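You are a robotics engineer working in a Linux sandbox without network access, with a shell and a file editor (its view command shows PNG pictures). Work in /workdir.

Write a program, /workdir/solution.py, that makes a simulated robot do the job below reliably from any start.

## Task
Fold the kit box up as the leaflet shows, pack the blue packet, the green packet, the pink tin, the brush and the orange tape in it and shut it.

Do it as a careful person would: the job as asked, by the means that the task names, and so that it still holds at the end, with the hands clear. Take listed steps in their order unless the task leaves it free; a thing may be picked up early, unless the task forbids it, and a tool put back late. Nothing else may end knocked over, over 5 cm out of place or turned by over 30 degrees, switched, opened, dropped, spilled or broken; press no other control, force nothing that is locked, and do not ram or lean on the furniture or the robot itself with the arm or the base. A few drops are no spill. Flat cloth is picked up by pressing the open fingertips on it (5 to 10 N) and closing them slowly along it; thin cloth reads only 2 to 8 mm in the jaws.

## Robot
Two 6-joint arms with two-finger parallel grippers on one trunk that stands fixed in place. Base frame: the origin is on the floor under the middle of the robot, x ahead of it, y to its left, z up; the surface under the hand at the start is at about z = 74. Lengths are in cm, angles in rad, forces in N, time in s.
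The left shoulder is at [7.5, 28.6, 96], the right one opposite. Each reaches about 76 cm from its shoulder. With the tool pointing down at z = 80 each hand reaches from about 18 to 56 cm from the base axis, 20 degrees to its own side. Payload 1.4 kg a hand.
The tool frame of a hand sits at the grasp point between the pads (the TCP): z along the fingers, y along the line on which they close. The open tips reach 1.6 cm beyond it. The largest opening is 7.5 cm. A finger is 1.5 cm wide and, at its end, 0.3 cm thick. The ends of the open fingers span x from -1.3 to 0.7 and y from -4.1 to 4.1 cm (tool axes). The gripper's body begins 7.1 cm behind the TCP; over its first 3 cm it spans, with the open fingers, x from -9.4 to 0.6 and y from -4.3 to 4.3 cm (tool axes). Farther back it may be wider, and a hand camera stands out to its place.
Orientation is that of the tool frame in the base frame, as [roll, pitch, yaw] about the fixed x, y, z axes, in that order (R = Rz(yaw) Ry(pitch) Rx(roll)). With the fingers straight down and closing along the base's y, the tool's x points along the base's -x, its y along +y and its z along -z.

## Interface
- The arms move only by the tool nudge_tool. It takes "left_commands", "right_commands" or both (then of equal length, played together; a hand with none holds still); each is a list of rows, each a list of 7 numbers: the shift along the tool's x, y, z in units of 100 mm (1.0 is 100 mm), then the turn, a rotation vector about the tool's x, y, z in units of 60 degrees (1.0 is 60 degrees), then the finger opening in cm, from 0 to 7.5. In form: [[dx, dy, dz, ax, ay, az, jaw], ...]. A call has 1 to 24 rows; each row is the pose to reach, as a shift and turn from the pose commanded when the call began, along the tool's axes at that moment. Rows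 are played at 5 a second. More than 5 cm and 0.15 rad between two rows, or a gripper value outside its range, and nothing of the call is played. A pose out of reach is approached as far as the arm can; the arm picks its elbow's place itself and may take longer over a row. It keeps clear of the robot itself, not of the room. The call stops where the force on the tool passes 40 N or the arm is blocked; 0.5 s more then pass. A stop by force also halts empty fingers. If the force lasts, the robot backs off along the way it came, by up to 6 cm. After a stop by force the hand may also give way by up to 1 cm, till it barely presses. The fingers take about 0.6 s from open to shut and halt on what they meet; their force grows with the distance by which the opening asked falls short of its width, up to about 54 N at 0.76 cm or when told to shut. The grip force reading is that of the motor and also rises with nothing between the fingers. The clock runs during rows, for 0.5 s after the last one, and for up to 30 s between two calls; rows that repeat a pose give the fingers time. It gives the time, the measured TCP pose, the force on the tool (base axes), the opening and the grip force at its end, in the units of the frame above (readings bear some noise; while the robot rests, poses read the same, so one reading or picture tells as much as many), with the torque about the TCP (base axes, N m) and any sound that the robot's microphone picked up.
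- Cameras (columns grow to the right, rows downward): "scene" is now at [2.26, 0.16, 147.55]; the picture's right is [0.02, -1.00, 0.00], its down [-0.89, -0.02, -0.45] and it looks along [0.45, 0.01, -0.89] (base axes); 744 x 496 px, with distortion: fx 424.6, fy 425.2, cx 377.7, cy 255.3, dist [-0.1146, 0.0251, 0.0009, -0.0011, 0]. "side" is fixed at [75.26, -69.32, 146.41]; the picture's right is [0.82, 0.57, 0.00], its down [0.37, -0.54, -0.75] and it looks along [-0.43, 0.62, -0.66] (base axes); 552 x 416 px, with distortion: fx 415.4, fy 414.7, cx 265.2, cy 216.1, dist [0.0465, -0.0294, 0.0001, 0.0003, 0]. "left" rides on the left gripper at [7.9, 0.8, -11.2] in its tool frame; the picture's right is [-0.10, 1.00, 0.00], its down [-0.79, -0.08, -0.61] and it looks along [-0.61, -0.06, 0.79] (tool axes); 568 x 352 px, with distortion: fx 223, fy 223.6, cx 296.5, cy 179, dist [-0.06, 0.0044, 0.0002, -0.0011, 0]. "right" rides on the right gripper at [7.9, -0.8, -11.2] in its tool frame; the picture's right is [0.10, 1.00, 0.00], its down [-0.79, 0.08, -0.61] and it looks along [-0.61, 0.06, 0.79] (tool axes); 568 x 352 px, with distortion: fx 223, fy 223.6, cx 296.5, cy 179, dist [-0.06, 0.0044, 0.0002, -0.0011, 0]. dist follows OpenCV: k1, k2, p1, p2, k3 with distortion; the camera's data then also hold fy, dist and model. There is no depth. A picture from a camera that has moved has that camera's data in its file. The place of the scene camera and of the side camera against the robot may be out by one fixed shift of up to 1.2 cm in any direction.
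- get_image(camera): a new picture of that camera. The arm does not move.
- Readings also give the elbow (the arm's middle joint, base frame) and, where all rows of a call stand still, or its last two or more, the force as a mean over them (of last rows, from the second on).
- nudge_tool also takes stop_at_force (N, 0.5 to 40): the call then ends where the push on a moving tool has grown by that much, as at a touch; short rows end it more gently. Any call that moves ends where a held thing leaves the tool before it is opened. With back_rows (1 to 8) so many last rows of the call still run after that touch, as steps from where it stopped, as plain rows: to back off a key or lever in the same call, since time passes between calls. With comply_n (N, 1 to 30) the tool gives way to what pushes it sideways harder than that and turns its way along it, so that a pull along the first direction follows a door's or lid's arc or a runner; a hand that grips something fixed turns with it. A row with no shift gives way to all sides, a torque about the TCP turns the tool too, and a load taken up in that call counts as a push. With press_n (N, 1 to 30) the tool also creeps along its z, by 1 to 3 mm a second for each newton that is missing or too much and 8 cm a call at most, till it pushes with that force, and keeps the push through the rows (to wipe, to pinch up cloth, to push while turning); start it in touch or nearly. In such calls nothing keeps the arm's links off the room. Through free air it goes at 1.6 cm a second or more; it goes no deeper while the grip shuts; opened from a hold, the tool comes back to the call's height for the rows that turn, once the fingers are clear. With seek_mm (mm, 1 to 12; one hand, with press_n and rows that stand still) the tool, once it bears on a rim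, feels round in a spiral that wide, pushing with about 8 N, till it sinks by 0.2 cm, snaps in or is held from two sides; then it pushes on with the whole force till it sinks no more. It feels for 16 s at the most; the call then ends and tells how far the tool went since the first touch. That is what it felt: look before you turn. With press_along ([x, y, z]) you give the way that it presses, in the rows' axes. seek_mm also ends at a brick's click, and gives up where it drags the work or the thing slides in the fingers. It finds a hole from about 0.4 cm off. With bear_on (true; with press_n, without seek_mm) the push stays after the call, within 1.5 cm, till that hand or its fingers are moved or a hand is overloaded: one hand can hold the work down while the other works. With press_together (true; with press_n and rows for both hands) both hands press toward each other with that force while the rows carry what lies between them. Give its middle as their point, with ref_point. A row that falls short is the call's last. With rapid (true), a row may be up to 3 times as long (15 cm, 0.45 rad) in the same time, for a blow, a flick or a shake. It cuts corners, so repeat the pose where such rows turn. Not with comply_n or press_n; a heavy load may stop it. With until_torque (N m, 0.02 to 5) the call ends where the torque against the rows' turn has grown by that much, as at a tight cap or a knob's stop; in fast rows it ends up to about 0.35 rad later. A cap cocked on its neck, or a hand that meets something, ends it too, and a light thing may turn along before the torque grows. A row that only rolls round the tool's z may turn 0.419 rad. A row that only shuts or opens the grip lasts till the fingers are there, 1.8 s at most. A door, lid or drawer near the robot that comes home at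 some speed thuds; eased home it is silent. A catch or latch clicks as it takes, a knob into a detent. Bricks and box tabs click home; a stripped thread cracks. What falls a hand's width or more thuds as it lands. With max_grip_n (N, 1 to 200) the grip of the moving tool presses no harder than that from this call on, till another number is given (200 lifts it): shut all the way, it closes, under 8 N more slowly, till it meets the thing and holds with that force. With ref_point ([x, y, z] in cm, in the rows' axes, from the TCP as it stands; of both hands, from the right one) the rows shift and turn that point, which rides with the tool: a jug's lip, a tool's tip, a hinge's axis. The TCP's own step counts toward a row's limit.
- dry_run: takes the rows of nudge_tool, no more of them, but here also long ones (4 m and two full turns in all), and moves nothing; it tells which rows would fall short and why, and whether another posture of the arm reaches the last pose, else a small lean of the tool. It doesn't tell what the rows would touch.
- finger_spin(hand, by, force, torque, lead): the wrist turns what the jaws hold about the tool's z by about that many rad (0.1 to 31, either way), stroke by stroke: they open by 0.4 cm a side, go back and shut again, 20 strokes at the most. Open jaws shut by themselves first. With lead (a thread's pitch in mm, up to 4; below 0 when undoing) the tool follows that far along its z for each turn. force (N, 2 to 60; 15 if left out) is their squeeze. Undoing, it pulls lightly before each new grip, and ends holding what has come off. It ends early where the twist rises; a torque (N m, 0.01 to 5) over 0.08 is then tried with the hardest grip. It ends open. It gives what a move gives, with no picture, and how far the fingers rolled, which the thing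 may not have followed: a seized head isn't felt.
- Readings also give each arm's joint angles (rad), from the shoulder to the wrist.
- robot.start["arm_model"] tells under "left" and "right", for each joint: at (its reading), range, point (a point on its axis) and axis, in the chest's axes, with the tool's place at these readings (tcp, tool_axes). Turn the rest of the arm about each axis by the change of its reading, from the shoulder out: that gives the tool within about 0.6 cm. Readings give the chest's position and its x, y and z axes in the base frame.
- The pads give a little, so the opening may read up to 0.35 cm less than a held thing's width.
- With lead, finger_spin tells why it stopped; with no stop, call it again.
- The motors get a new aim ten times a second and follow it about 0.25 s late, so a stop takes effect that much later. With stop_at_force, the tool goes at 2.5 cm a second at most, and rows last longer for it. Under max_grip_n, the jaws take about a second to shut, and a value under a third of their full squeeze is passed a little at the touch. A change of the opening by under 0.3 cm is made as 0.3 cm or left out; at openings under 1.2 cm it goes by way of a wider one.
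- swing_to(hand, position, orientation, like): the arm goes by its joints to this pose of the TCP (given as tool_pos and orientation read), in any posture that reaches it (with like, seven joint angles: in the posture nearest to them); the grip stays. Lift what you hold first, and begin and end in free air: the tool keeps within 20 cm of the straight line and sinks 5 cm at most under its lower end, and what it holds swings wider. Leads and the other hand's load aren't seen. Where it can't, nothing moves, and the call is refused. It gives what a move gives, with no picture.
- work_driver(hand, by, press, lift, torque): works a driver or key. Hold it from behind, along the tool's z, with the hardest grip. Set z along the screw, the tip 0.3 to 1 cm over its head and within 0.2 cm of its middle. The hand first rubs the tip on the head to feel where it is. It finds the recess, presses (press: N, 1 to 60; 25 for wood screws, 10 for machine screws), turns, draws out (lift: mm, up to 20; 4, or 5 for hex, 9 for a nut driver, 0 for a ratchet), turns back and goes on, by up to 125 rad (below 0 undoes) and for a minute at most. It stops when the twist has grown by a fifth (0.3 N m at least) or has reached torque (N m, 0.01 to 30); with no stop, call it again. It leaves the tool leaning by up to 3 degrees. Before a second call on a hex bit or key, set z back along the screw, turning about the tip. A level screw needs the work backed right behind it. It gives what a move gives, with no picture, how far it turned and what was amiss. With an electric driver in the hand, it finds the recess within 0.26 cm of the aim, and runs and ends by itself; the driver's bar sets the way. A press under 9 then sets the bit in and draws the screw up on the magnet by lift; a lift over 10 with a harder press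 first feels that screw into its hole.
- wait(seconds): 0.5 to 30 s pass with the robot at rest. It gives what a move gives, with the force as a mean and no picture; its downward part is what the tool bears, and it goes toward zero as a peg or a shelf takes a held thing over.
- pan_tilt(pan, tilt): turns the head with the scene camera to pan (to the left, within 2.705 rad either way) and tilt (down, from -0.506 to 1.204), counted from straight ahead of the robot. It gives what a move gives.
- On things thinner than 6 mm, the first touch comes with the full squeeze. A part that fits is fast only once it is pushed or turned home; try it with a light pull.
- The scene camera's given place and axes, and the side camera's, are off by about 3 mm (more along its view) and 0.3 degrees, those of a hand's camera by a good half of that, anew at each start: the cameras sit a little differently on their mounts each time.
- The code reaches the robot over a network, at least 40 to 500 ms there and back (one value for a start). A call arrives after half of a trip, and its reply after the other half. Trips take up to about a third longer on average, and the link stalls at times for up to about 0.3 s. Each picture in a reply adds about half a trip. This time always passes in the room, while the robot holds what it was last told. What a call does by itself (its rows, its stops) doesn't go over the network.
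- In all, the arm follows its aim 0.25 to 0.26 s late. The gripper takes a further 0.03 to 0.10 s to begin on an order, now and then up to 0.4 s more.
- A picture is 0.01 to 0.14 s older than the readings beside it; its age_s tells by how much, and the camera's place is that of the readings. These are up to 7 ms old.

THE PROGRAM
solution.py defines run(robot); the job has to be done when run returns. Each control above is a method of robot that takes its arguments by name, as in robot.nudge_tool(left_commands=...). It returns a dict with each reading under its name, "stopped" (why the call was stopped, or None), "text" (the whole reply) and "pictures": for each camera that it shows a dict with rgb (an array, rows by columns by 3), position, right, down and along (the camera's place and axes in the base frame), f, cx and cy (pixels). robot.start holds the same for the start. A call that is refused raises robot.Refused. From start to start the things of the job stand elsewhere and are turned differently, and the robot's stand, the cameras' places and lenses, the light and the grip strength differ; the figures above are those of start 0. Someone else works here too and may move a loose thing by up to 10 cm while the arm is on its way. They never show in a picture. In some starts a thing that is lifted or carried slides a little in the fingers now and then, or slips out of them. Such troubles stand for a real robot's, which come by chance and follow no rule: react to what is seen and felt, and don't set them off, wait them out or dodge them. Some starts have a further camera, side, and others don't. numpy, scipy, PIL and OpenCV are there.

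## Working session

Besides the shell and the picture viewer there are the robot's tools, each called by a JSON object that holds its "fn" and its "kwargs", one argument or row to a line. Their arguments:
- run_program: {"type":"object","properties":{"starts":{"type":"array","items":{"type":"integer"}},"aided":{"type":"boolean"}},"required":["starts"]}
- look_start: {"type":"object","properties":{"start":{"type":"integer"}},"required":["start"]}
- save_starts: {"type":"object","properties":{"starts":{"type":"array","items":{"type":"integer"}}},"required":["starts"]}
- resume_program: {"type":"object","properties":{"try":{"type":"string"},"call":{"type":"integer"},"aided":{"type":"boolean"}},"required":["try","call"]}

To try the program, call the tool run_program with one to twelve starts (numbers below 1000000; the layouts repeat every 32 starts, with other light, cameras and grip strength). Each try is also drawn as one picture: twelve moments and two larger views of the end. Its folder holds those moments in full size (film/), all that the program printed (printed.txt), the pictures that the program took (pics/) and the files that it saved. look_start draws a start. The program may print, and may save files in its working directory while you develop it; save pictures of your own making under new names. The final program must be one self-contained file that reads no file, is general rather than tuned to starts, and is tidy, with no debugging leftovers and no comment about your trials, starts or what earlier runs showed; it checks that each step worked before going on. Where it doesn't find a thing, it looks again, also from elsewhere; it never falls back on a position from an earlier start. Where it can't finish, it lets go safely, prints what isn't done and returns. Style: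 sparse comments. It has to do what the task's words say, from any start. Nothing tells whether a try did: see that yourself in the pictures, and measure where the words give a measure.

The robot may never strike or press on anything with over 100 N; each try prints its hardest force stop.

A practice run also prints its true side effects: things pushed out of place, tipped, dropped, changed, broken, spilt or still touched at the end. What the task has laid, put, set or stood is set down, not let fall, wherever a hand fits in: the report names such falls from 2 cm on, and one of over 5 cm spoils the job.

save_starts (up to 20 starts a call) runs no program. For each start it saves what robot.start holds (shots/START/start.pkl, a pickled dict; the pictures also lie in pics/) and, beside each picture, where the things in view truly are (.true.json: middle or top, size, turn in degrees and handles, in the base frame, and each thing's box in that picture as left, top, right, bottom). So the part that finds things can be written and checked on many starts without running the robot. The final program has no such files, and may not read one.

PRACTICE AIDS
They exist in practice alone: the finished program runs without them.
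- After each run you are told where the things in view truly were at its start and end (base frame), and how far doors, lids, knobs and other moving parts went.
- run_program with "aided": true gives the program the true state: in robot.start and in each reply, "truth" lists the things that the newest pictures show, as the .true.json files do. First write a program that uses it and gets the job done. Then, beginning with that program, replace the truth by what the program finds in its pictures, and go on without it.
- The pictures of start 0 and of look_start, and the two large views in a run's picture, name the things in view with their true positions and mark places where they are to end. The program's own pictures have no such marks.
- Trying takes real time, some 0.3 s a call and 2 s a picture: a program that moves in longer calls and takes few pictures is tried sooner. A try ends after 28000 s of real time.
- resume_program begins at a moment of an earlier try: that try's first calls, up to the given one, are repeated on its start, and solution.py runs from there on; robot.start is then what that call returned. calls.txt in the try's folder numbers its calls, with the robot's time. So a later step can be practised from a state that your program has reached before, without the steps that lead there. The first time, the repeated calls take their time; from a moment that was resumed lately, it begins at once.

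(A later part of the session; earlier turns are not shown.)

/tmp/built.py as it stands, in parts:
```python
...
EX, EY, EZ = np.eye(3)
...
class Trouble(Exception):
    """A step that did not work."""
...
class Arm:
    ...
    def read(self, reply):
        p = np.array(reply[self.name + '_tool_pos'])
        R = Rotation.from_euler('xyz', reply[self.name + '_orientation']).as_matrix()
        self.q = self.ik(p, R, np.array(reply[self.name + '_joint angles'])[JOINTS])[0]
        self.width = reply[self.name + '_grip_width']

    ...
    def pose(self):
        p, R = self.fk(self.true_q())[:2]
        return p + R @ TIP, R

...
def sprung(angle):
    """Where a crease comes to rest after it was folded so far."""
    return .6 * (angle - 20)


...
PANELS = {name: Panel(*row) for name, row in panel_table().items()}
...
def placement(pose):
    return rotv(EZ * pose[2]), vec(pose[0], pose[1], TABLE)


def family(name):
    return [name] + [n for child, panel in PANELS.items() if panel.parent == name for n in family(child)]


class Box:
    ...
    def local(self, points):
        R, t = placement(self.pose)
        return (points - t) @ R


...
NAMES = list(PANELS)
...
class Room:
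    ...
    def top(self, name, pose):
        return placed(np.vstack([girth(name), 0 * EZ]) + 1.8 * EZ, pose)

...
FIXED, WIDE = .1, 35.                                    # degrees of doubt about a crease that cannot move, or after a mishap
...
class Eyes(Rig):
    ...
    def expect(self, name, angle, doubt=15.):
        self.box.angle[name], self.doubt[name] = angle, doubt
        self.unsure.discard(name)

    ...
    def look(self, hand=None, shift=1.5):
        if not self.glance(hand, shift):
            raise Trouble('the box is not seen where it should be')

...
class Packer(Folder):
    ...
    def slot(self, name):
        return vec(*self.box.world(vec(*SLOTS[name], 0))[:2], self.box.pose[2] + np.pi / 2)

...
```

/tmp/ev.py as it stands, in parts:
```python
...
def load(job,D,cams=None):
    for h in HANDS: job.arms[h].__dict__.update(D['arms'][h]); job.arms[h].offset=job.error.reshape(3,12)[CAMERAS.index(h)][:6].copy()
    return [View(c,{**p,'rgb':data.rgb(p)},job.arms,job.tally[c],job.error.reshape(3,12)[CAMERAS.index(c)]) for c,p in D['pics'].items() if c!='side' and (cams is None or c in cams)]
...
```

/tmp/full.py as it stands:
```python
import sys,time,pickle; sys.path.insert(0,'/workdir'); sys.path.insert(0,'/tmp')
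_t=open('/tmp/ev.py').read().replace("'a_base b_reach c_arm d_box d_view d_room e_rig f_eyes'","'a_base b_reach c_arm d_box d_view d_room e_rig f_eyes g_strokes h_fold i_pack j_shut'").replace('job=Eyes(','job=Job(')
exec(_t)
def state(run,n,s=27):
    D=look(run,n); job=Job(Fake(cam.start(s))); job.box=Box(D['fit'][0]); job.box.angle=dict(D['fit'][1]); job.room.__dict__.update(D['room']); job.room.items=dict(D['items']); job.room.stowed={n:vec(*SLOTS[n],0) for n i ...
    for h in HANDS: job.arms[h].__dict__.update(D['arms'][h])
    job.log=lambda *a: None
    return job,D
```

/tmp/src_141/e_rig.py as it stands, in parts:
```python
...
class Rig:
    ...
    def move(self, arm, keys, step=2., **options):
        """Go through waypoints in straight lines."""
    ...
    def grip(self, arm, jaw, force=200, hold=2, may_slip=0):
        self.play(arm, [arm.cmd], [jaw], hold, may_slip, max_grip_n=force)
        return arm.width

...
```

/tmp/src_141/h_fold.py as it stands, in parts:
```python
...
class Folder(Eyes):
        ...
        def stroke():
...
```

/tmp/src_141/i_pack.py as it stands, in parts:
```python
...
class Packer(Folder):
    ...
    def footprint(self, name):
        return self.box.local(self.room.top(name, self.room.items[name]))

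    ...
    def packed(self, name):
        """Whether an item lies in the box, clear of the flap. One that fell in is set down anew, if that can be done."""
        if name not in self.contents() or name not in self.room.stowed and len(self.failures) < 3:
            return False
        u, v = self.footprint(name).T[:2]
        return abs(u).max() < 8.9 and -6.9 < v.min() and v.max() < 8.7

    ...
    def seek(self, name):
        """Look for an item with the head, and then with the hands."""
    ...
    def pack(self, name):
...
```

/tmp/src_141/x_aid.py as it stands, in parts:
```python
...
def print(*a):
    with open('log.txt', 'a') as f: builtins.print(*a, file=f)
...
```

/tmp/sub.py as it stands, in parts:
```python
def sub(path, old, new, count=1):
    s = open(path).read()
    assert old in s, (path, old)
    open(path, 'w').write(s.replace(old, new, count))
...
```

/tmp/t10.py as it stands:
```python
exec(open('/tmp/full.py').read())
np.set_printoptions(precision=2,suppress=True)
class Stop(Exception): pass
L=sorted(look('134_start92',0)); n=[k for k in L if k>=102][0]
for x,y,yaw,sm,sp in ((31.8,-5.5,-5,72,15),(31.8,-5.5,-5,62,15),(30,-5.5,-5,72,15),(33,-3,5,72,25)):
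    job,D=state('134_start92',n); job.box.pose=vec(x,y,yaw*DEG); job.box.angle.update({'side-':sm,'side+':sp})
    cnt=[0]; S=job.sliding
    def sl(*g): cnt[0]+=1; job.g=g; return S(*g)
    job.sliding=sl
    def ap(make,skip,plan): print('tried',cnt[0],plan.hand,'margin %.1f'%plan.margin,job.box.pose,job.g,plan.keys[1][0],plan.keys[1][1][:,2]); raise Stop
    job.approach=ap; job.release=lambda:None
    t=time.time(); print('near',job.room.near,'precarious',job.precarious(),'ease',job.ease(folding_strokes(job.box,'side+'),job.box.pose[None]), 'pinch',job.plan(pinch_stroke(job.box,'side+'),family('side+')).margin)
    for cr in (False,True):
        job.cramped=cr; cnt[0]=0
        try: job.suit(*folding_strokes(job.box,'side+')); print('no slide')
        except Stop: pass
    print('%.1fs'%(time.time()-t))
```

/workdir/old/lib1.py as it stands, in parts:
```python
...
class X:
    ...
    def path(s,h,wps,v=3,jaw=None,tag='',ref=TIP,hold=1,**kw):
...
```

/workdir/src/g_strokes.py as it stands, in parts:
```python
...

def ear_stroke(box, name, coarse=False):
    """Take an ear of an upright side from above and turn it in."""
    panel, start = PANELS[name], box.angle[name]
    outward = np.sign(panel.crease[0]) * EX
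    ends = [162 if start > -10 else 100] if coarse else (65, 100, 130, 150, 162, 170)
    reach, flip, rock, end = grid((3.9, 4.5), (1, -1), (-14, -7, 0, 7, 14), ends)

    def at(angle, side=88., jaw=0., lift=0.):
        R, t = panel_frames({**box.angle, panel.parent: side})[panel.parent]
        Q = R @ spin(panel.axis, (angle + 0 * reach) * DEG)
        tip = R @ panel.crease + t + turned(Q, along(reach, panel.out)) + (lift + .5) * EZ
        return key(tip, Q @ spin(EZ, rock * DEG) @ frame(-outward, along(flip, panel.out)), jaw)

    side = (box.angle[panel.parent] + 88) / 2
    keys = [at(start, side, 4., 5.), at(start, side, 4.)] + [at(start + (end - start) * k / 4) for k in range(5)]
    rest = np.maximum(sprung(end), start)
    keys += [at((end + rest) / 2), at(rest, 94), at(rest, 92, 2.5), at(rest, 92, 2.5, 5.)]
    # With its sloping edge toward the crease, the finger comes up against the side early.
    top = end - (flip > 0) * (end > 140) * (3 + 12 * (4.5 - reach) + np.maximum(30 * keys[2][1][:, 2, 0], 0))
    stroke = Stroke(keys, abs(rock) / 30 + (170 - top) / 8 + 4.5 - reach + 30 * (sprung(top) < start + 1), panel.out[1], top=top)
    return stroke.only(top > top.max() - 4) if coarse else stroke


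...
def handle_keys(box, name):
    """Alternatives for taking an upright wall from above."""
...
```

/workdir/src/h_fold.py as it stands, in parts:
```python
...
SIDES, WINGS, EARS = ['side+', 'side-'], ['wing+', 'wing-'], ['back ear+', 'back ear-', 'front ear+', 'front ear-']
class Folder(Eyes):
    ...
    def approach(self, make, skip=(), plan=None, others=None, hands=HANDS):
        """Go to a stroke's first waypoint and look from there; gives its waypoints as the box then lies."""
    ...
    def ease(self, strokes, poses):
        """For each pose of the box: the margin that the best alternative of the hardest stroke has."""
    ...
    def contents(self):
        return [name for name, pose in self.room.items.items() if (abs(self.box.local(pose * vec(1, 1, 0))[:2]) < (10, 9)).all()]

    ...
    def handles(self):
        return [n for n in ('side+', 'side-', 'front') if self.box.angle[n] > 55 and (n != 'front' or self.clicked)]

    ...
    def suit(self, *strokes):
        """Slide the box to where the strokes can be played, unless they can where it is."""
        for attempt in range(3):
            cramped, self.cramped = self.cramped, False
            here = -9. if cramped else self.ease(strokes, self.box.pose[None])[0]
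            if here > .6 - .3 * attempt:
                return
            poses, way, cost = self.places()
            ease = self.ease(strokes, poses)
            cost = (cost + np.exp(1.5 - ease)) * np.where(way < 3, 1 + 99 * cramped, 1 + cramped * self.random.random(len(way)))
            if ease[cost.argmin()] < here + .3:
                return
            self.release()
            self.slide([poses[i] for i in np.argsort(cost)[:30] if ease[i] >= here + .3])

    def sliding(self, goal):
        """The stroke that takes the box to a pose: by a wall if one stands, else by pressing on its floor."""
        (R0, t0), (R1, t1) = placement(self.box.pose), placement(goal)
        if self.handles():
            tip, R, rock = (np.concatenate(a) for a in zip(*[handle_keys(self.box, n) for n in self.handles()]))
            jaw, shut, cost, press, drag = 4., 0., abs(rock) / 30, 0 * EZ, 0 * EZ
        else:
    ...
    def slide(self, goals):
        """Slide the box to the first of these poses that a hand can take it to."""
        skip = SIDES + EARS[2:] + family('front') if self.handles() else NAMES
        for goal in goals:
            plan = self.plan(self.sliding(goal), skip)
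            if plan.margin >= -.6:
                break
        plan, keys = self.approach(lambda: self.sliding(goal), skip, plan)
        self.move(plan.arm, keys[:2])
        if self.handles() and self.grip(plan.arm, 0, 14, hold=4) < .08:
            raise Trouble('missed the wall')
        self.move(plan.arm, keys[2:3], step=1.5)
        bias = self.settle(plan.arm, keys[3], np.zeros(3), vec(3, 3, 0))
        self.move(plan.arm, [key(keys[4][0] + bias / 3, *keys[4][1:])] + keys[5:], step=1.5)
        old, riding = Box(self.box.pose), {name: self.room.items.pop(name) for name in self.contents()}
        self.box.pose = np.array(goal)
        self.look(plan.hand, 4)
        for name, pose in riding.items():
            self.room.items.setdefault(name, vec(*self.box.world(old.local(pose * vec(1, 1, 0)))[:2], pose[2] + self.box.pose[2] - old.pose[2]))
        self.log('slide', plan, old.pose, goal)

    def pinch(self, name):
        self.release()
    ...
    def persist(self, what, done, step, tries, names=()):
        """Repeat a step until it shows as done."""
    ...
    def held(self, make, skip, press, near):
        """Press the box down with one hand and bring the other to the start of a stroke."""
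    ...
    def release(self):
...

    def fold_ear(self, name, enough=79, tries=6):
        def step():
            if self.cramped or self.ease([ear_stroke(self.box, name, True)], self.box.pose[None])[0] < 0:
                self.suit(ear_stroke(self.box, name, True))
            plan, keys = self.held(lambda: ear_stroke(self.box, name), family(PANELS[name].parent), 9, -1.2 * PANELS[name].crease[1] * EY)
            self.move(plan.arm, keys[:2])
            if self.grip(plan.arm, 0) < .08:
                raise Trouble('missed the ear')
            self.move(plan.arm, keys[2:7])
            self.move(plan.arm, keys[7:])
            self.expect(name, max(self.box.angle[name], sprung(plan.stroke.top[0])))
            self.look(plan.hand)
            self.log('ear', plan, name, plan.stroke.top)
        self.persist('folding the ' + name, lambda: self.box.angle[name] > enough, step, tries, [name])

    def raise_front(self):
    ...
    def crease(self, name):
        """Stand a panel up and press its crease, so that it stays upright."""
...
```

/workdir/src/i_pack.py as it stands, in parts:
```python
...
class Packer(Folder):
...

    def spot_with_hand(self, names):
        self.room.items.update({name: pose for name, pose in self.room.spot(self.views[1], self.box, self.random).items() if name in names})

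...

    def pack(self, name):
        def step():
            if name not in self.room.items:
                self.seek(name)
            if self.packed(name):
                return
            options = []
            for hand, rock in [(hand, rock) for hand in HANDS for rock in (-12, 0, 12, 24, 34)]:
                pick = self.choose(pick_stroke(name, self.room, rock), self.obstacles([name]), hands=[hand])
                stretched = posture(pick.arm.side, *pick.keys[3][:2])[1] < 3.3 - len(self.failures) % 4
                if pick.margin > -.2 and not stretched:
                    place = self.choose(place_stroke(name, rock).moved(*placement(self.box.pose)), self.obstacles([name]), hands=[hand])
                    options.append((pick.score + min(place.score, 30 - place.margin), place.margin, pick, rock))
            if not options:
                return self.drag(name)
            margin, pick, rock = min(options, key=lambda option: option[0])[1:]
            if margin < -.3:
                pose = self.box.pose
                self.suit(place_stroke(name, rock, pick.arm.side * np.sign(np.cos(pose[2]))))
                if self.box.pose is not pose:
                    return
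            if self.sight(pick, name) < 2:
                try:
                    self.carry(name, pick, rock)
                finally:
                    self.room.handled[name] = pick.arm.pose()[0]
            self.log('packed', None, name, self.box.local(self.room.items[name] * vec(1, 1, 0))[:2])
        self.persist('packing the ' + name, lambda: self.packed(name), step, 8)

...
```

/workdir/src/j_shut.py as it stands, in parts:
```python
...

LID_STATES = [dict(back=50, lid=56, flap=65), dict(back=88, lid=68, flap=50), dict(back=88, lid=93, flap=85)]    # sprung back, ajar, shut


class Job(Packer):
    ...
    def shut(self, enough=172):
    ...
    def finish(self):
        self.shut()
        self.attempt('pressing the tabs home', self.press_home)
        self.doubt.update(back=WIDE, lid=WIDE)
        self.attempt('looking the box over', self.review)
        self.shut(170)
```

```bash
cd /workdir; cp -r src /tmp/src_146; cat > /tmp/ed1.py <<'E'
import sys; sys.path.insert(0,'/tmp')
from sub import sub
H='/workdir/src/h_fold.py'
sub(H,"""            self.slide([poses[i] for i in np.argsort(cost)[:30] if ease[i] >= here + .3])

    def sliding(self, goal):
        \"\"\"The stroke that takes the box to a pose: by a wall if one stands, else by pressing on its floor.\"\"\"
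        (R0, t0), (R1, t1) = placement(self.box.pose), placement(goal)
        if self.handles():
            tip, R, rock = (np.concatenate(a) for a in zip(*[handle_keys(self.box, n) for n in self.handles()]))
""","""            if not self.slide([poses[i] for i in np.argsort(cost) if ease[i] >= here + .3 and way[i]]):
                return

    def sliding(self, goal, walls):
        \"\"\"The stroke that takes the box to a pose: by one of these walls, else by pressing on its floor.\"\"\"
        (R0, t0), (R1, t1) = placement(self.box.pose), placement(goal)
        if walls:
            tip, R, rock = (np.concatenate(a) for a in zip(*[handle_keys(self.box, n) for n in walls]))
""")
sub(H,"""        \"\"\"Slide the box to the first of these poses that a hand can take it to.\"\"\"
        skip = SIDES + EARS[2:] + family('front') if self.handles() else NAMES
        for goal in goals:
            plan = self.plan(self.sliding(goal), skip)
            if plan.margin >= -.6:
                break
        plan, keys = self.approach(lambda: self.sliding(goal), skip, plan)
        self.move(plan.arm, keys[:2])
        if self.handles() and self.grip(plan.arm, 0, 14, hold=4) < .08:
""","""        \"\"\"Slide the box to the first of these poses that a hand can take it to; gives whether there was one.\"\"\"
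        standing, unturned = self.handles(), [goal for goal in goals if goal[2] == self.box.pose[2]]
        for goal, walls in [(goal, standing) for goal in goals[:30] if standing] + [(goal, []) for goal in unturned[:30]]:
            skip = SIDES + EARS[2:] + family('front') if walls else () if standing else NAMES
            plan = self.plan(self.sliding(goal, walls), skip)
            if plan.margin >= -.6:
                break
        else:
            return False
        plan, keys = self.approach(lambda: self.sliding(goal, walls), skip, plan)
        self.move(plan.arm, keys[:2])
        if walls and self.grip(plan.arm, 0, 14, hold=4) < .08:
""")
sub(H,"""        self.log('slide', plan, old.pose, goal)
""","""        self.log('slide', plan, old.pose, goal)
        return True
""")
sub(H,"""    def fold_ear(self, name, enough=79, tries=6):
        def step():
            if self.cramped or self.ease([ear_stroke(self.box, name, True)], self.box.pose[None])[0] < 0:
                self.suit(ear_stroke(self.box, name, True))
            plan, keys = self.held(lambda: ear_stroke(self.box, name), family(PANELS[name].parent), 9, -1.2 * PANELS[name].crease[1] * EY)
            self.move(plan.arm, keys[:2])
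            if self.grip(plan.arm, 0) < .08:
                raise Trouble('missed the ear')
            self.move(plan.arm, keys[2:7])
            self.move(plan.arm, keys[7:])
            self.expect(name, max(self.box.angle[name], sprung(plan.stroke.top[0])))
            self.look(plan.hand)
            self.log('ear', plan, name, plan.stroke.top)
        self.persist('folding the ' + name, lambda: self.box.angle[name] > enough, step, tries, [name])
""","""    def turn_ear(self, name, ends=()):
        panel, coarse = PANELS[name], ear_stroke(self.box, name, True, ends)
        if self.cramped or self.ease([coarse], self.box.pose[None])[0] < 0:
            self.suit(coarse)
        plan, keys = self.held(lambda: ear_stroke(self.box, name, False, ends), family(panel.parent), 9, -1.2 * panel.crease[1] * EY)
        self.move(plan.arm, keys[:2])
        if self.grip(plan.arm, 0) < .08:
            raise Trouble('missed the ear')
        self.move(plan.arm, keys[2:7])
        self.move(plan.arm, keys[7:])
        self.expect(name, max(self.box.angle[name], sprung(plan.stroke.top[0])))
        self.look(plan.hand)
        self.log('ear', plan, name, plan.stroke.top)

    def fold_ear(self, name, enough=79, tries=6):
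        self.persist('folding the ' + name, lambda: self.box.angle[name] > enough, lambda: self.turn_ear(name), tries, [name])
""")
G='/workdir/src/g_strokes.py'
sub(G,"def ear_stroke(box, name, coarse=False):","def ear_stroke(box, name, coarse=False, ends=()):")
sub(G,"    ends = [162 if start > -10 else 100] if coarse else (65, 100, 130, 150, 162, 170)","    ends = ends or ([162 if start > -10 else 100] if coarse else (65, 100, 130, 150, 162, 170))")
I='/workdir/src/i_pack.py'
sub(I,"""    def spot_with_hand(self, names):""","""    def on_ear(self, name):
        \"\"\"Whether an item in the box lies so far back that it holds an ear out.\"\"\"
        u, v = self.footprint(name).T[:2]
        return name in self.contents() and v.max() < 11 and ((v >= 8.7) & (abs(u) > 4.4)).any()

    def clear_ear(self, name, angle):
        \"\"\"Swing the ear in a little, which pushes the item off it.\"\"\"
        ear = EARS[int(self.footprint(name)[:, 0].mean() < 0)]
        self.expect(ear, 77., 9)
        self.turn_ear(ear, [angle])
        self.release()
        self.expect(ear, 88., FIXED)
        self.seek(name)

    def spot_with_hand(self, names):""")
sub(I,"""    def pack(self, name):
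        def step():
            if name not in self.room.items:
                self.seek(name)
            if self.packed(name):
                return
""","""    def pack(self, name):
        swings = [103, 108, 113]

        def step():
            if name not in self.room.items:
                self.seek(name)
            if self.packed(name):
                return
            if swings and self.on_ear(name):
                return self.clear_ear(name, swings.pop(0))
""")
E
python3 /tmp/ed1.py; sed -i 's/    job.approach=ap; job.release=lambda:None/    job.approach=ap; job.release=lambda:None/' /tmp/t10.py; python3 /tmp/t10.py; cat > /tmp/t11.py <<'E'
exec(open('/tmp/full.py').read())
import glob
out=[]
for f in sorted(glob.glob('/workdir/runs/13[347]*/log.txt')):
    run=f.split('/')[-2]
    fs=sorted(glob.glob(f[:-7]+'look*.pkl'))
    if ' shut ' not in open(f).read() or not fs: continue
    D=pickle.load(open(fs[-1],'rb')); a=D['fit'][1]; out.append('%.2f(%d)'%(D['fit'][2],a['back']+a['lid']))
print(sorted(out))
E
python3 /tmp/t11.py; sed -n 150,239p src/e_rig.py
```

```text
near 23.5 precarious False ease [2.3] pinch 0.09197330852578678
no slide
tried 31 left margin 6.6 [31.8  -5.5  -0.09] (array([33.8 , -2.5 , -0.09]), []) [32.41  1.47 74.3 ] [ 0.  0. -1.]
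4.1s
near 23.5 precarious False ease [2.3] pinch 0.09197330852578678
no slide
tried 31 left margin 6.6 [31.8  -5.5  -0.09] (array([33.8 , -2.5 , -0.09]), []) [32.41  1.47 74.3 ] [ 0.  0. -1.]
4.3s
near 23.5 precarious False ease [2.3] pinch 0.09197330852578678
no slide
tried 31 right margin 5.6 [30.   -5.5  -0.09] (array([34.  , -8.5 , -0.09]), []) [30.61  1.47 74.3 ] [ 0.  0. -1.]
4.3s
near 23.5 precarious False ease [2.3] pinch 0.09197330852578456
no slide
tried 3 right margin -0.6 [33.   -3.    0.09] (array([35.  , -6.  ,  0.23]), ['side-']) [22.84 -8.91 76.91] [ 0.11  0.51 -0.85]
4.2s
['0.62(106)', '0.78(189)', '0.87(176)', '0.89(174)', '0.89(176)', '0.91(173)', '0.92(175)', '0.92(176)', '0.92(176)', '0.92(176)', '0.92(176)', '0.93(174)', '0.93(174)', '0.93(175)', '0.93(175)', '0.93(176)', '0.93(176)', '0.93(176)', '0.93(176)', '0.93(176)', '0.93(176)', '0.94(175)', '0.94(175)', '0.94(175)', '0.94(176)', '0.94(176)', '0.94(176)', '0.94(176)', '0.95(175)', '0.95(176)']
        forearm = posture(arm.side, tip, R)[2]
        balls = covering(tip, R, jaw, forearm)
        low = np.minimum(floor_gap(tip, R, jaw), tip[..., 2] - abs(R[..., 2, 1]) * jaw / 2 - TABLE)
        gaps = [plate_gap(balls) + 1, self.room.gap(balls), arm_gap(balls, self.arms[OTHER[arm.name]].balls()) - 2,
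                low - 1 - carried, hand_gap(tip - carried * EZ, R, jaw, points), hand_gap(tip, R, jaw, points),
                np.maximum(norm(forearm[..., :2] - vec(2, 0)) - 12, 10 - forearm[..., 0]).min(-1)]
        return np.stack(gaps, -1)

    def travel(self, arm, goal, carried=0., speed=.13):
        """Go by the joints to a waypoint, round whatever is in the way."""
        if abs(arm.q - arm.cmd).max() > .08:
            self.regain(arm)
        tip, R, jaw = goal[:3]
        start, end = arm.way, arm.ik(tip - R @ TIP, R, posture(arm.side, tip, R)[0])[0]
        wide, points = max(jaw, arm.width), self.obstacles()
        ends = self.clearances(arm, np.array([start, end]), wide, points, carried)

        def samples(route):
            legs = [np.linspace(a, b, int(abs(b - a).max() / speed) + 2)[1:] for a, b in zip(route, route[1:])]
            return np.vstack(legs)

        def lifted(q, by):
            return q - by * vec(0, 1, 0, -.5, 0, 0)

        best = None
        for attempt in range(120):
            if attempt < 4:
                by = .12 * attempt
                route = [start, lifted(start, by), lifted(end, by), end] if by else [start, end]
            else:
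                noise = self.random.normal(size=(2, 6)) * vec(.2, .2, .2, .3, .3, .3) * min(2., attempt / 30)
                share = self.random.uniform(0, .4, 2)
                vias = np.array([start + (end - start) * share[0], end + (start - end) * share[1]])
                route = [start, *np.clip(lifted(vias, self.random.uniform(0, .45)) + noise, LOW + .1, HIGH - .1), end]
            q = samples(route)
            need = np.minimum.reduce([np.full((len(q), 1), 2.) + 0 * ends[0]] +
                                     [e - .2 + 3 * abs(q - at).max(1)[:, None] for e, at in zip(ends, (start, end))])
            slack = (self.clearances(arm, q, wide, points, carried) - need).min()
            if best is None or slack > best[0]:
                best = slack, q
            if slack > 0:
                break
        if best[0] < -1.2:
            raise Cramped(f'no free way for the {arm.name} arm')
        self.play(arm, arm.commands([(q, np.zeros(6)) for q in best[1]]), [jaw] * len(best[1]))

    def park(self, arm, others=None):
        """Draw an arm back, clear of where the other one is and is going."""
        turn, reach = grid((-10, 5, 20, 35, 50), (21, 26))
        out = along(np.cos(turn * DEG), EX) + along(arm.side * np.sin(turn * DEG), EY)
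        stroke = Stroke([key(vec(6, 30 * arm.side, 97) + along(reach, out), frame(.2 * out - EZ, -out), arm.jaw)],
                        cost=abs(turn - 35) / 50 + reach / 100)
        there = self.arms[OTHER[arm.name]].balls()
        plan = self.choose(stroke, others=there if others is None else np.vstack([there, others]), hands=[arm.name])
        if norm(arm.planned()[0] - plan.keys[0][0]) > 1:
            self.travel(arm, plan.keys[0])

    def begin(self, plan):
        self.park(self.arms[OTHER[plan.hand]], plan.balls())
        self.last = plan
        self.travel(plan.arm, plan.keys[0])

    def regain(self, arm):
        """Command the pose where the arm is, so that the commanded pose is known again."""
        q, (p, R) = arm.q.copy(), arm.fk(arm.q)[:2]
        self.note(self.robot.swing_to(hand=arm.name, position=list(p), like=list(np.insert(q, 2, 0)),
                                      orientation=list(Rotation.from_matrix(R).as_euler('xyz'))))
        arm.lose_track(q)
        arm.lost = False

    def withdraw(self, arm):
        """Let go, back away from the work and take up the thread after a stop."""
        for attempt in range(3):
            try:
                tip, R = arm.pose()
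                jaw = 7.5 if arm.width > .5 else 3.
                if tip[2] < TABLE + 20 and attempt < 2:
                    self.move(arm, [key(tip, R, arm.jaw)])
                    self.grip(arm, jaw)
                    back, up, inward = grid((0, 2, 4.5), (0, 3, 6), (0, 3, 6))
                    away = tip - along(back, R[:, 2])
                    end = away + along(up, EZ) + along(inward, unit((vec(6, 30 * arm.side, 0) - tip) * vec(1, 1, 0)))
                    stroke = Stroke([key(away, R, jaw), key(end, R, jaw)], cost=9 - back - .7 * up + .2 * inward)
                    self.move(arm, self.choose(stroke, others=self.arms[OTHER[arm.name]].balls(), hands=[arm.name]).keys)
                if arm.lost:
                    self.regain(arm)
                return
            except self.troubles:
                continue
```

```bash
cd /workdir; cat > /tmp/ed2.py <<'E'
import sys; sys.path.insert(0,'/tmp')
from sub import sub
J='/workdir/src/j_shut.py'
sub(J,"""LID_STATES = [dict(back=50, lid=56, flap=65), dict(back=88, lid=68, flap=50), dict(back=88, lid=93, flap=85)]    # sprung back, ajar, shut
""","""# sprung back, bent at its own crease alone, ajar, shut
LID_STATES = [dict(zip(('back', 'lid', 'flap'), angles)) for angles in ((50, 56, 65), (12, 62, 58), (88, 68, 50), (88, 93, 85))]
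""")
sub(J,"""        self.shut(170)
""","""        self.shut(170)
        if self.share < .72:
            raise Trouble('the box does not look shut')
""")
E
python3 /tmp/ed2.py; cat > /tmp/t12.py <<'E'
exec(open('/tmp/full.py').read())
import glob,re
class Stop(Exception): pass
for f in sorted(glob.glob('/workdir/runs/137*/log.txt'))[int(sys.argv[1])::2]:
    run=f.split('/')[-2]; txt=open(f).read()
    for which,name in (('blue packet','blue packet'),('orange tape','green packet')):
        m=re.findall(r'^(\d+) \d+s packed None '+which,txt,re.M)
        if not m: continue
        n=max(k for k in look(run,0) if k<=int(m[-1])); job,D=state(run,n); job.room.handled={}
        job.room.items[name]=job.slot(name); a=job.on_ear(name)
        job.room.items[name]=job.slot(name)+1.9*placement(job.box.pose)[0][:,1]
        def ap(make,skip=(),plan=None,*a): print('   approach',plan.hand,'%.1f'%plan.margin,job.box.local(plan.keys[2][0])); raise Stop
        job.approach=ap; job.release=lambda:None
        P=job.partners
        def pa(*a,**k):
            w,h=P(*a,**k); print(run,name,'work',w.hand,'%.1f'%w.margin,'hold %.1f'%h.margin,job.box.local(w.keys[6][0]),end=' '); return w,h
        job.partners=pa
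        print(a,job.on_ear(name),job.packed(name),end=' ')
        try: job.clear_ear(name,103)
        except Stop: pass
        except Trouble as e: print(run,name,e)
E
(python3 /tmp/t12.py 0 > /tmp/a.txt 2>&1 & python3 /tmp/t12.py 1 > /tmp/b.txt 2>&1; wait); cat /tmp/a.txt /tmp/b.txt; ./mkfinal.sh; python3 /tmp/lint.py
```

```text
False True False    approach left 6.6 [10.2  -5.    2.95]
False True False 137_start100 green packet work left 2.0 hold 1.8 [5.86 7.79 3.45]    approach right 1.8 [ 5.  22.   0.3]
False True False 137_start110 blue packet work left 2.1 hold 0.1 [-5.86  7.79  3.45]    approach right 0.1 [-5.  -5.   0.3]
False True False 137_start110 green packet work left 1.3 hold -0.3 [5.86 7.79 3.45]    approach right -0.3 [ 0.  -5.   0.3]
False True False    approach left 5.3 [10.2  -5.    2.95]
False True False 137_start116 green packet work left 2.0 hold 1.8 [5.86 7.79 3.45]    approach right 1.8 [ 5.  22.   0.3]
False True False 137_start126 blue packet work left 2.3 hold 0.1 [-5.86  7.79  3.45]    approach right 0.1 [-5.  -5.   0.3]
False True False 137_start126 green packet work left 1.8 hold -0.3 [5.86 7.79 3.45]    approach right -0.3 [-0.  -5.   0.3]
False True False 137_start93 blue packet work right 0.9 hold 0.9 [-5.86  7.79  3.45]    approach left 0.9 [ 5.  -5.   0.3]
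False True False 137_start93 green packet work left 2.0 hold 1.2 [5.86 7.79 3.45]    approach right 1.2 [-0.  22.   0.3]
False True False 137_start98 blue packet work left 2.3 hold 0.1 [-5.86  7.79  3.45]    approach right 0.1 [-5.  -5.   0.3]
False True False 137_start98 green packet work left 2.0 hold -0.3 [5.86 7.79 3.45]    approach right -0.3 [ 0.  -5.   0.3]
False True False 137_start103 blue packet work left 2.3 hold 0.1 [-5.86  7.79  3.45]    approach right 0.1 [-5.  -5.   0.3]
False True False    approach right 3.2 [-10.2   -5.     2.95]
False True False 137_start112 blue packet work left 2.3 hold 0.1 [-5.86  7.79  3.45]    approach right 0.1 [-5.  -5.   0.3]
False True False    approach right 3.3 [-10.2   -5.     2.95]
False True False 137_start125 blue packet work right 1.3 hold 0.7 [-5.86  7.79  3.45]    approach left 0.7 [ 5.  -5.   0.3]
False True False 137_start125 green packet work left 1.6 hold 1.0 [5.86 7.79 3.45]    approach right 1.0 [-0.  22.   0.3]
False True False 137_start127 blue packet work left 2.3 hold 0.1 [-5.86  7.79  3.45]    approach right 0.1 [-5.  -5.   0.3]
False True False 137_start127 green packet work left 1.8 hold 0.3 [5.86 7.79 3.45]    approach right 0.3 [-0.  -5.   0.3]
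False True False 137_start95 blue packet work left 2.3 hold 0.1 [-5.86  7.79  3.45]    approach right 0.1 [-5.  -5.   0.3]
False True False 137_start99 blue packet work left 2.3 hold 0.1 [-5.86  7.79  3.45]    approach right 0.1 [-5.  -5.   0.3]
False True False 137_start99 green packet work left 1.4 hold -0.3 [5.86 7.79 3.45]    approach right -0.3 [ 0.  -5.   0.3]
spot unused {'k'}
seat unused {'rocking'}
long lines []
comments:
   # x, y, z, radius, share of the jaw's opening in y
   STIFF = vec(80, 80, 80, 10, 10, 10)                      # N m / rad
   FLEX = vec(.04, .04, .03, .42, .35, .35) * DEG           # rad / N m, beyond the encoders
   BLOCKED = .165                                           # rad; a big joint that lags more counts as blocked
   # Box frame: u across, v from the front wall toward the lid, z up from the table.
   TONES = np.array([(0, 0), (.17, -.27), (-.24, -.15)])    # grey, card, table, as log(red / green), log(blue / green)
   # length, width, height of the coloured part, tone
   SHEET, SLOPE = (42.5, 31.5), 75 * DEG                    # the leaflet on its stand
   FIXED, WIDE = .1, 35.                                    # degrees of doubt about a crease that cannot move, or after a mishap
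   CREASE = 35.                                             # N cm that a long crease resists with
   # With its sloping edge toward the crease, the finger comes up against the side early.
   pose -= (pose - was) @ ray / 2 * ray              # along its ray the hand's camera is no surer than the head's
   # sprung back, bent at its own crease alone, ajar, shut
```

```bash
cd /workdir; cp solution.py /tmp/final_D.py; python3 -c "import ast;ast.parse(open('solution.py').read())"; grep -c "self.log" solution.py
```

```text
0
```

{"fn": "run_program", "kwargs": {
  "starts": [220,221,222,223,224,225,226,227,228,229,230,231]
}}

```text
start 220: the program ran to its end; ended at 1756 s after 699 calls; force stops 0; side effects: none; picture: runs/147_start220/film.png
truly, at the start (base frame, cm): kit box middle [40.6, -6.8, 74.1], turned -5.0 degrees; blue packet middle [69.1, -23.1, 74.9], turned 122.0 degrees; kit box inside top [40.6, -6.6, 74.3], turned -5.0 degrees; green packet middle [37.5, -47.3, 74.9], turned -149.0 degrees; pink tin middle [35.6, -39.2, 74.8], turned 13.0 degrees; brush middle [43.2, 41.1, 74.9], turned 91.0 degrees; orange tape middle [51.2, 31.7, 74.9], turned -87.0 degrees; kit box left front ear middle [27.0, -17.5, 74.1], turned to -0.0 degrees (shut 90.0, open 0.0); kit box left side middle [27.9, -5.7, 74.1], turned to 0.0 degrees (shut 90.0, open 0.0); kit box front wall middle [39.7, -18.4, 74.1], turned to -0.0 degrees (shut 90.0, open 0.0); kit box wall top middle [39.5, -21.3, 74.1], turned to -0.0 degrees (shut 90.0, open 0.0); kit box inner wall middle [39.2, -24.2, 74.1], turned to -0.0 degrees (shut 90.0, open 0.0); kit box lid flap middle [43.3, 26.8, 74.1], turned to 0.0 degrees (shut 90.0, open 0.0); kit box left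 back ear middle [28.9, 5.9, 74.1], turned to 0.0 degrees (shut 90.0, open 0.0); kit box right front ear middle [52.3, -19.5, 74.1], turned to -0.0 degrees (shut 90.0, open 0.0); kit box back wall middle [41.5, 4.9, 74.1], turned to -0.0 degrees (shut 90.0, open 0.0)
truly, at the end (base frame, cm): kit box middle [42.0, -9.8, 74.1], turned -2.0 degrees; blue packet middle [36.3, -6.4, 75.2], turned -91.0 degrees; kit box inside top [42.0, -9.7, 74.3], turned -2.0 degrees; green packet middle [46.5, -5.9, 75.2], turned -92.0 degrees; pink tin middle [44.9, -13.0, 75.1], turned 116.0 degrees; brush middle [41.7, -5.9, 75.2], turned -92.0 degrees; orange tape middle [37.7, -13.1, 75.2], turned 134.0 degrees; kit box left front ear middle [34.5, -18.4, 76.7], turned to 89.6 degrees (shut 90.0, open 0.0); kit box wall top middle [41.7, -18.7, 79.3], turned to 87.5 degrees (shut 90.0, open 0.0); kit box front wall middle [41.7, -19.0, 76.7], turned to 89.5 degrees (shut 90.0, open 0.0); kit box inner wall middle [41.7, -18.4, 76.8], turned to 93.0 degrees (shut 90.0, open 0.0); kit box lid flap middle [41.7, -17.9, 76.6], turned to 84.2 degrees (shut 90.0, open 0.0); kit box left side middle [31.8, -9.5, 76.7], turned to 89.6 degrees (shut 90.0, open 0.0); kit box left lid wing middle [32.3, -9.1, 77.0], turned to 89.8 degrees (shut 90.0, open 0.0); kit box right front ear middle [48.9, -18.9, 76.7], turned to 89.6 degrees (shut 90.0, open 0.0); kit box lid middle [42.0, -9.1, 79.0], turned to 94.1 degrees (shut 90.0, open 0.0)
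truly, parts that move: kit box left front ear turns from 90 (shut) to 0 (open) degrees: -0 at the start, -48.9 to 168.9 on the way, 89.6 at the end; kit box left side turns from 90 (shut) to 0 (open) degrees: 0 at the start, 0 to 153.7 on the way, 89.6 at the end; kit box front wall turns from 90 (shut) to 0 (open) degrees: -0 at the start, -1.1 to 90.7 on the way, 89.5 at the end; kit box wall top turns from 90 (shut) to 0 (open) degrees: -0 at the start, -2 to 87.9 on the way, 87.5 at the end; kit box inner wall turns from 90 (shut) to 0 (open) degrees: -0 at the start, -0.2 to 122.6 on the way, 93 at the end; kit box lid flap turns from 90 (shut) to 0 (open) degrees: 0 at the start, 0 to 119.6 on the way, 84.2 at the end; kit box left back ear turns from 90 (shut) to 0 (open) degrees: 0 at the start, -48.8 to 168.9 on the way, 89.8 at the end; kit box right front ear turns from 90 (shut) to 0 (open) degrees: -0 at the start, -47.2 to 154.6 on the way, 89.6 at the end
The box is folded, packed and shut.

start 221: the program ran to its end; ended at 2022 s after 899 calls; force stops 0; side effects: none; picture: runs/147_start221/film.png
truly, at the start (base frame, cm): kit box middle [52.3, -10.4, 74.1], turned 14.0 degrees; blue packet middle [49.1, -47.2, 74.9], turned 163.0 degrees; kit box inside top [52.3, -10.2, 74.3], turned 14.0 degrees; green packet middle [52.8, -37.2, 74.9], turned 50.0 degrees; pink tin middle [66.1, -37.0, 74.8], turned -148.0 degrees; brush middle [41.4, 41.9, 74.9], turned 26.0 degrees; orange tape middle [50.4, 33.9, 74.9], turned -16.0 degrees; kit box left side middle [40.0, -13.5, 74.1], turned to 0.0 degrees (shut 90.0, open 0.0); kit box left front ear middle [42.8, -24.9, 74.1], turned to -0.0 degrees (shut 90.0, open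 0.0); kit box left back ear middle [37.1, -2.2, 74.1], turned to 0.0 degrees (shut 90.0, open 0.0); kit box front wall middle [55.2, -21.8, 74.1], turned to -0.0 degrees (shut 90.0, open 0.0); kit box wall top middle [55.9, -24.6, 74.1], turned to -0.0 degrees (shut 90.0, open 0.0); kit box inner wall middle [56.5, -27.3, 74.1], turned to -0.0 degrees (shut 90.0, open 0.0); kit box back wall middle [49.5, 1.0, 74.1], turned to -0.0 degrees (shut 90.0, open 0.0); kit box lid flap middle [44.1, 22.3, 74.1], turned to 0.0 degrees (shut 90.0, open 0.0); kit box left lid wing middle [35.3, 9.3, 74.1], turned to 0.0 degrees (shut 90.0, open 0.0)
truly, at the end (base frame, cm): kit box middle [49.4, 3.4, 74.1], turned 172.0 degrees; blue packet middle [52.9, -1.0, 75.2], turned -97.0 degrees; kit box inside top [49.4, 3.3, 74.3], turned 172.0 degrees; green packet middle [43.1, 1.3, 75.2], turned 82.0 degrees; pink tin middle [45.8, 8.0, 75.1], turned -83.0 degrees; brush middle [47.7, -0.2, 75.2], turned -100.0 degrees; orange tape middle [53.0, 6.7, 75.2], turned -102.0 degrees; kit box right front ear middle [43.5, 13.2, 76.7], turned to 89.6 degrees (shut 90.0, open 0.0); kit box wall top middle [50.6, 12.2, 79.3], turned to 89.0 degrees (shut 90.0, open 0.0); kit box right side middle [39.3, 4.9, 76.7], turned to 89.6 degrees (shut 90.0, open 0.0); kit box front wall middle [50.7, 12.5, 76.7], turned to 89.5 degrees (shut 90.0, open 0.0); kit box inner wall middle [50.6, 11.9, 76.8], turned to 91.4 degrees (shut 90.0, open 0.0); kit box right lid wing middle [39.7, 4.4, 77.0], turned to 89.8 degrees (shut 90.0, open 0.0)
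truly, parts that move: kit box left side turns from 90 (shut) to 0 (open) degrees: 0 at the start, 0 to 146.4 on the way, 89.6 at the end; kit box left front ear turns from 90 (shut) to 0 (open) degrees: -0 at the start, -31.6 to 163.6 on the way, 89.6 at the end; kit box left back ear turns from 90 (shut) to 0 (open) degrees: 0 at the start, -20.3 to 165.5 on the way, 90 at the end; kit box front wall turns from 90 (shut) to 0 (open) degrees: -0 at the start, -0.6 to 90.9 on the way, 89.5 at the end; kit box wall top turns from 90 (shut) to 0 (open) degrees: -0 at the start, -1.1 to 89 on the way, 89 at the end; kit box inner wall turns from 90 (shut) to 0 (open) degrees: -0 at the start, -0.1 to 123.9 on the way, 91.4 at the end; kit box back wall turns from 90 (shut) to 0 (open) degrees: -0 at the start, -2.4 to 90.5 on the way, 87.8 at the end; kit box lid flap turns from 90 (shut) to 0 (open) degrees: 0 at the start, 0 to 123.3 on the way, 84.3 at the end
lifting the inner wall: the right arm stopped in row 13 (right hand): the arm was blocked (hand on something outside); the commanded pose is now the measured one
lifting the inner wall: the right arm stopped in row 13 (right hand): the arm was blocked (hand on something outside); the commanded pose is now the measured one
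lifting the inner wall: the right arm stopped in row 13 (right hand): the arm was blocked (hand on something outside); the commanded pose is now the measured one
folding the back ear-: no postures for both hands
folding the wing+: the right arm stopped in row 8 (right hand): the held thing left the tool; the commanded pose is now the measured one
folding the wing-: the right arm stopped in row 13 (right hand): the arm was blocked (hand on something outside); the commanded pose is now the measured one
The box is folded, packed and shut.

start 222: the program ran to its end; ended at 1649 s after 727 calls; force stops 0; side effects: none; picture: runs/147_start222/film.png
truly, at the start (base frame, cm): kit box middle [46.6, 8.4, 74.1], turned -176.0 degrees; blue packet middle [37.9, -36.4, 74.9], turned 12.0 degrees; kit box inside top [46.7, 8.2, 74.3], turned -176.0 degrees; green packet middle [51.3, -35.0, 74.9], turned 3.0 degrees; pink tin middle [61.1, -31.7, 74.8], turned 164.0 degrees; brush middle [50.4, 57.9, 74.9], turned 32.0 degrees; orange tape middle [36.7, 47.9, 74.9], turned 126.0 degrees; kit box inner wall middle [45.6, 25.8, 74.1], turned to -0.0 degrees (shut 90.0, open 0.0); kit box lid flap middle [48.7, -25.3, 74.1], turned to 0.0 degrees (shut 90.0, open 0.0); kit box wall top middle [45.7, 22.9, 74.1], turned to -0.0 degrees (shut 90.0, open 0.0); kit box right front ear middle [33.2, 19.3, 74.1], turned to -0.0 degrees (shut 90.0, open 0.0); kit box right lid wing middle [36.4, -15.6, 74.1], turned to 0.0 degrees (shut 90.0, open 0.0); kit box front wall middle [45.9, 20.1, 74.1], turned to -0.0 degrees (shut 90.0, open 0.0)
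truly, at the end (base frame, cm): kit box middle [44.1, 6.4, 74.1], turned 174.0 degrees; kit box inside top [44.1, 6.2, 74.3], turned 174.0 degrees; green packet middle [37.9, 2.9, 75.2], turned 86.0 degrees; pink tin middle [40.3, 10.2, 75.1], turned -128.0 degrees; brush middle [42.4, 2.1, 75.2], turned -98.0 degrees; orange tape middle [47.6, 9.3, 75.2], turned -3.0 degrees; kit box right front ear middle [37.9, 16.0, 76.7], turned to 89.6 degrees (shut 90.0, open 0.0); kit box wall top middle [45.1, 15.2, 79.3], turned to 89.4 degrees (shut 90.0, open 0.0); kit box front wall middle [45.1, 15.5, 76.7], turned to 89.5 degrees (shut 90.0, open 0.0); kit box inner wall middle [45.1, 14.9, 76.7], turned to 91.1 degrees (shut 90.0, open 0.0); kit box lid flap middle [45.0, 14.4, 76.5], turned to 83.9 degrees (shut 90.0, open 0.0); kit box right side middle [34.0, 7.5, 76.7], turned to 89.6 degrees (shut 90.0, open 0.0); kit box right lid wing middle [34.4, 7.0, 76.9], turned to 90.1 degrees (shut 90.0, open 0.0)
truly, parts that move: kit box inner wall turns from 90 (shut) to 0 (open) degrees: -0 at the start, -0.2 to 122.4 on the way, 91.1 at the end; kit box lid flap turns from 90 (shut) to 0 (open) degrees: 0 at the start, 0 to 118.6 on the way, 83.9 at the end; kit box wall top turns from 90 (shut) to 0 (open) degrees: -0 at the start, -2.6 to 89.5 on the way, 89.4 at the end; kit box right front ear turns from 90 (shut) to 0 (open) degrees: -0 at the start, -37.6 to 169.1 on the way, 89.6 at the end; kit box right lid wing turns from 90 (shut) to 0 (open) degrees: 0 at the start, 0 to 172 on the way, 90.1 at the end; kit box front wall turns from 90 (shut) to 0 (open) degrees: -0 at the start, -1.1 to 91.1 on the way, 89.5 at the end; kit box lid turns from 90 (shut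) to 0 (open) degrees: 0 at the start, -0.4 to 94.5 on the way, 94.3 at the end; kit box right side turns from 90 (shut) to 0 (open) degrees: 0 at the start, 0 to 150.3 on the way, 89.6 at the end
The box is folded, packed and shut.

start 223: the program ran to its end; ended at 1615 s after 745 calls; force stops 0; side effects: none; picture: runs/147_start223/film.png
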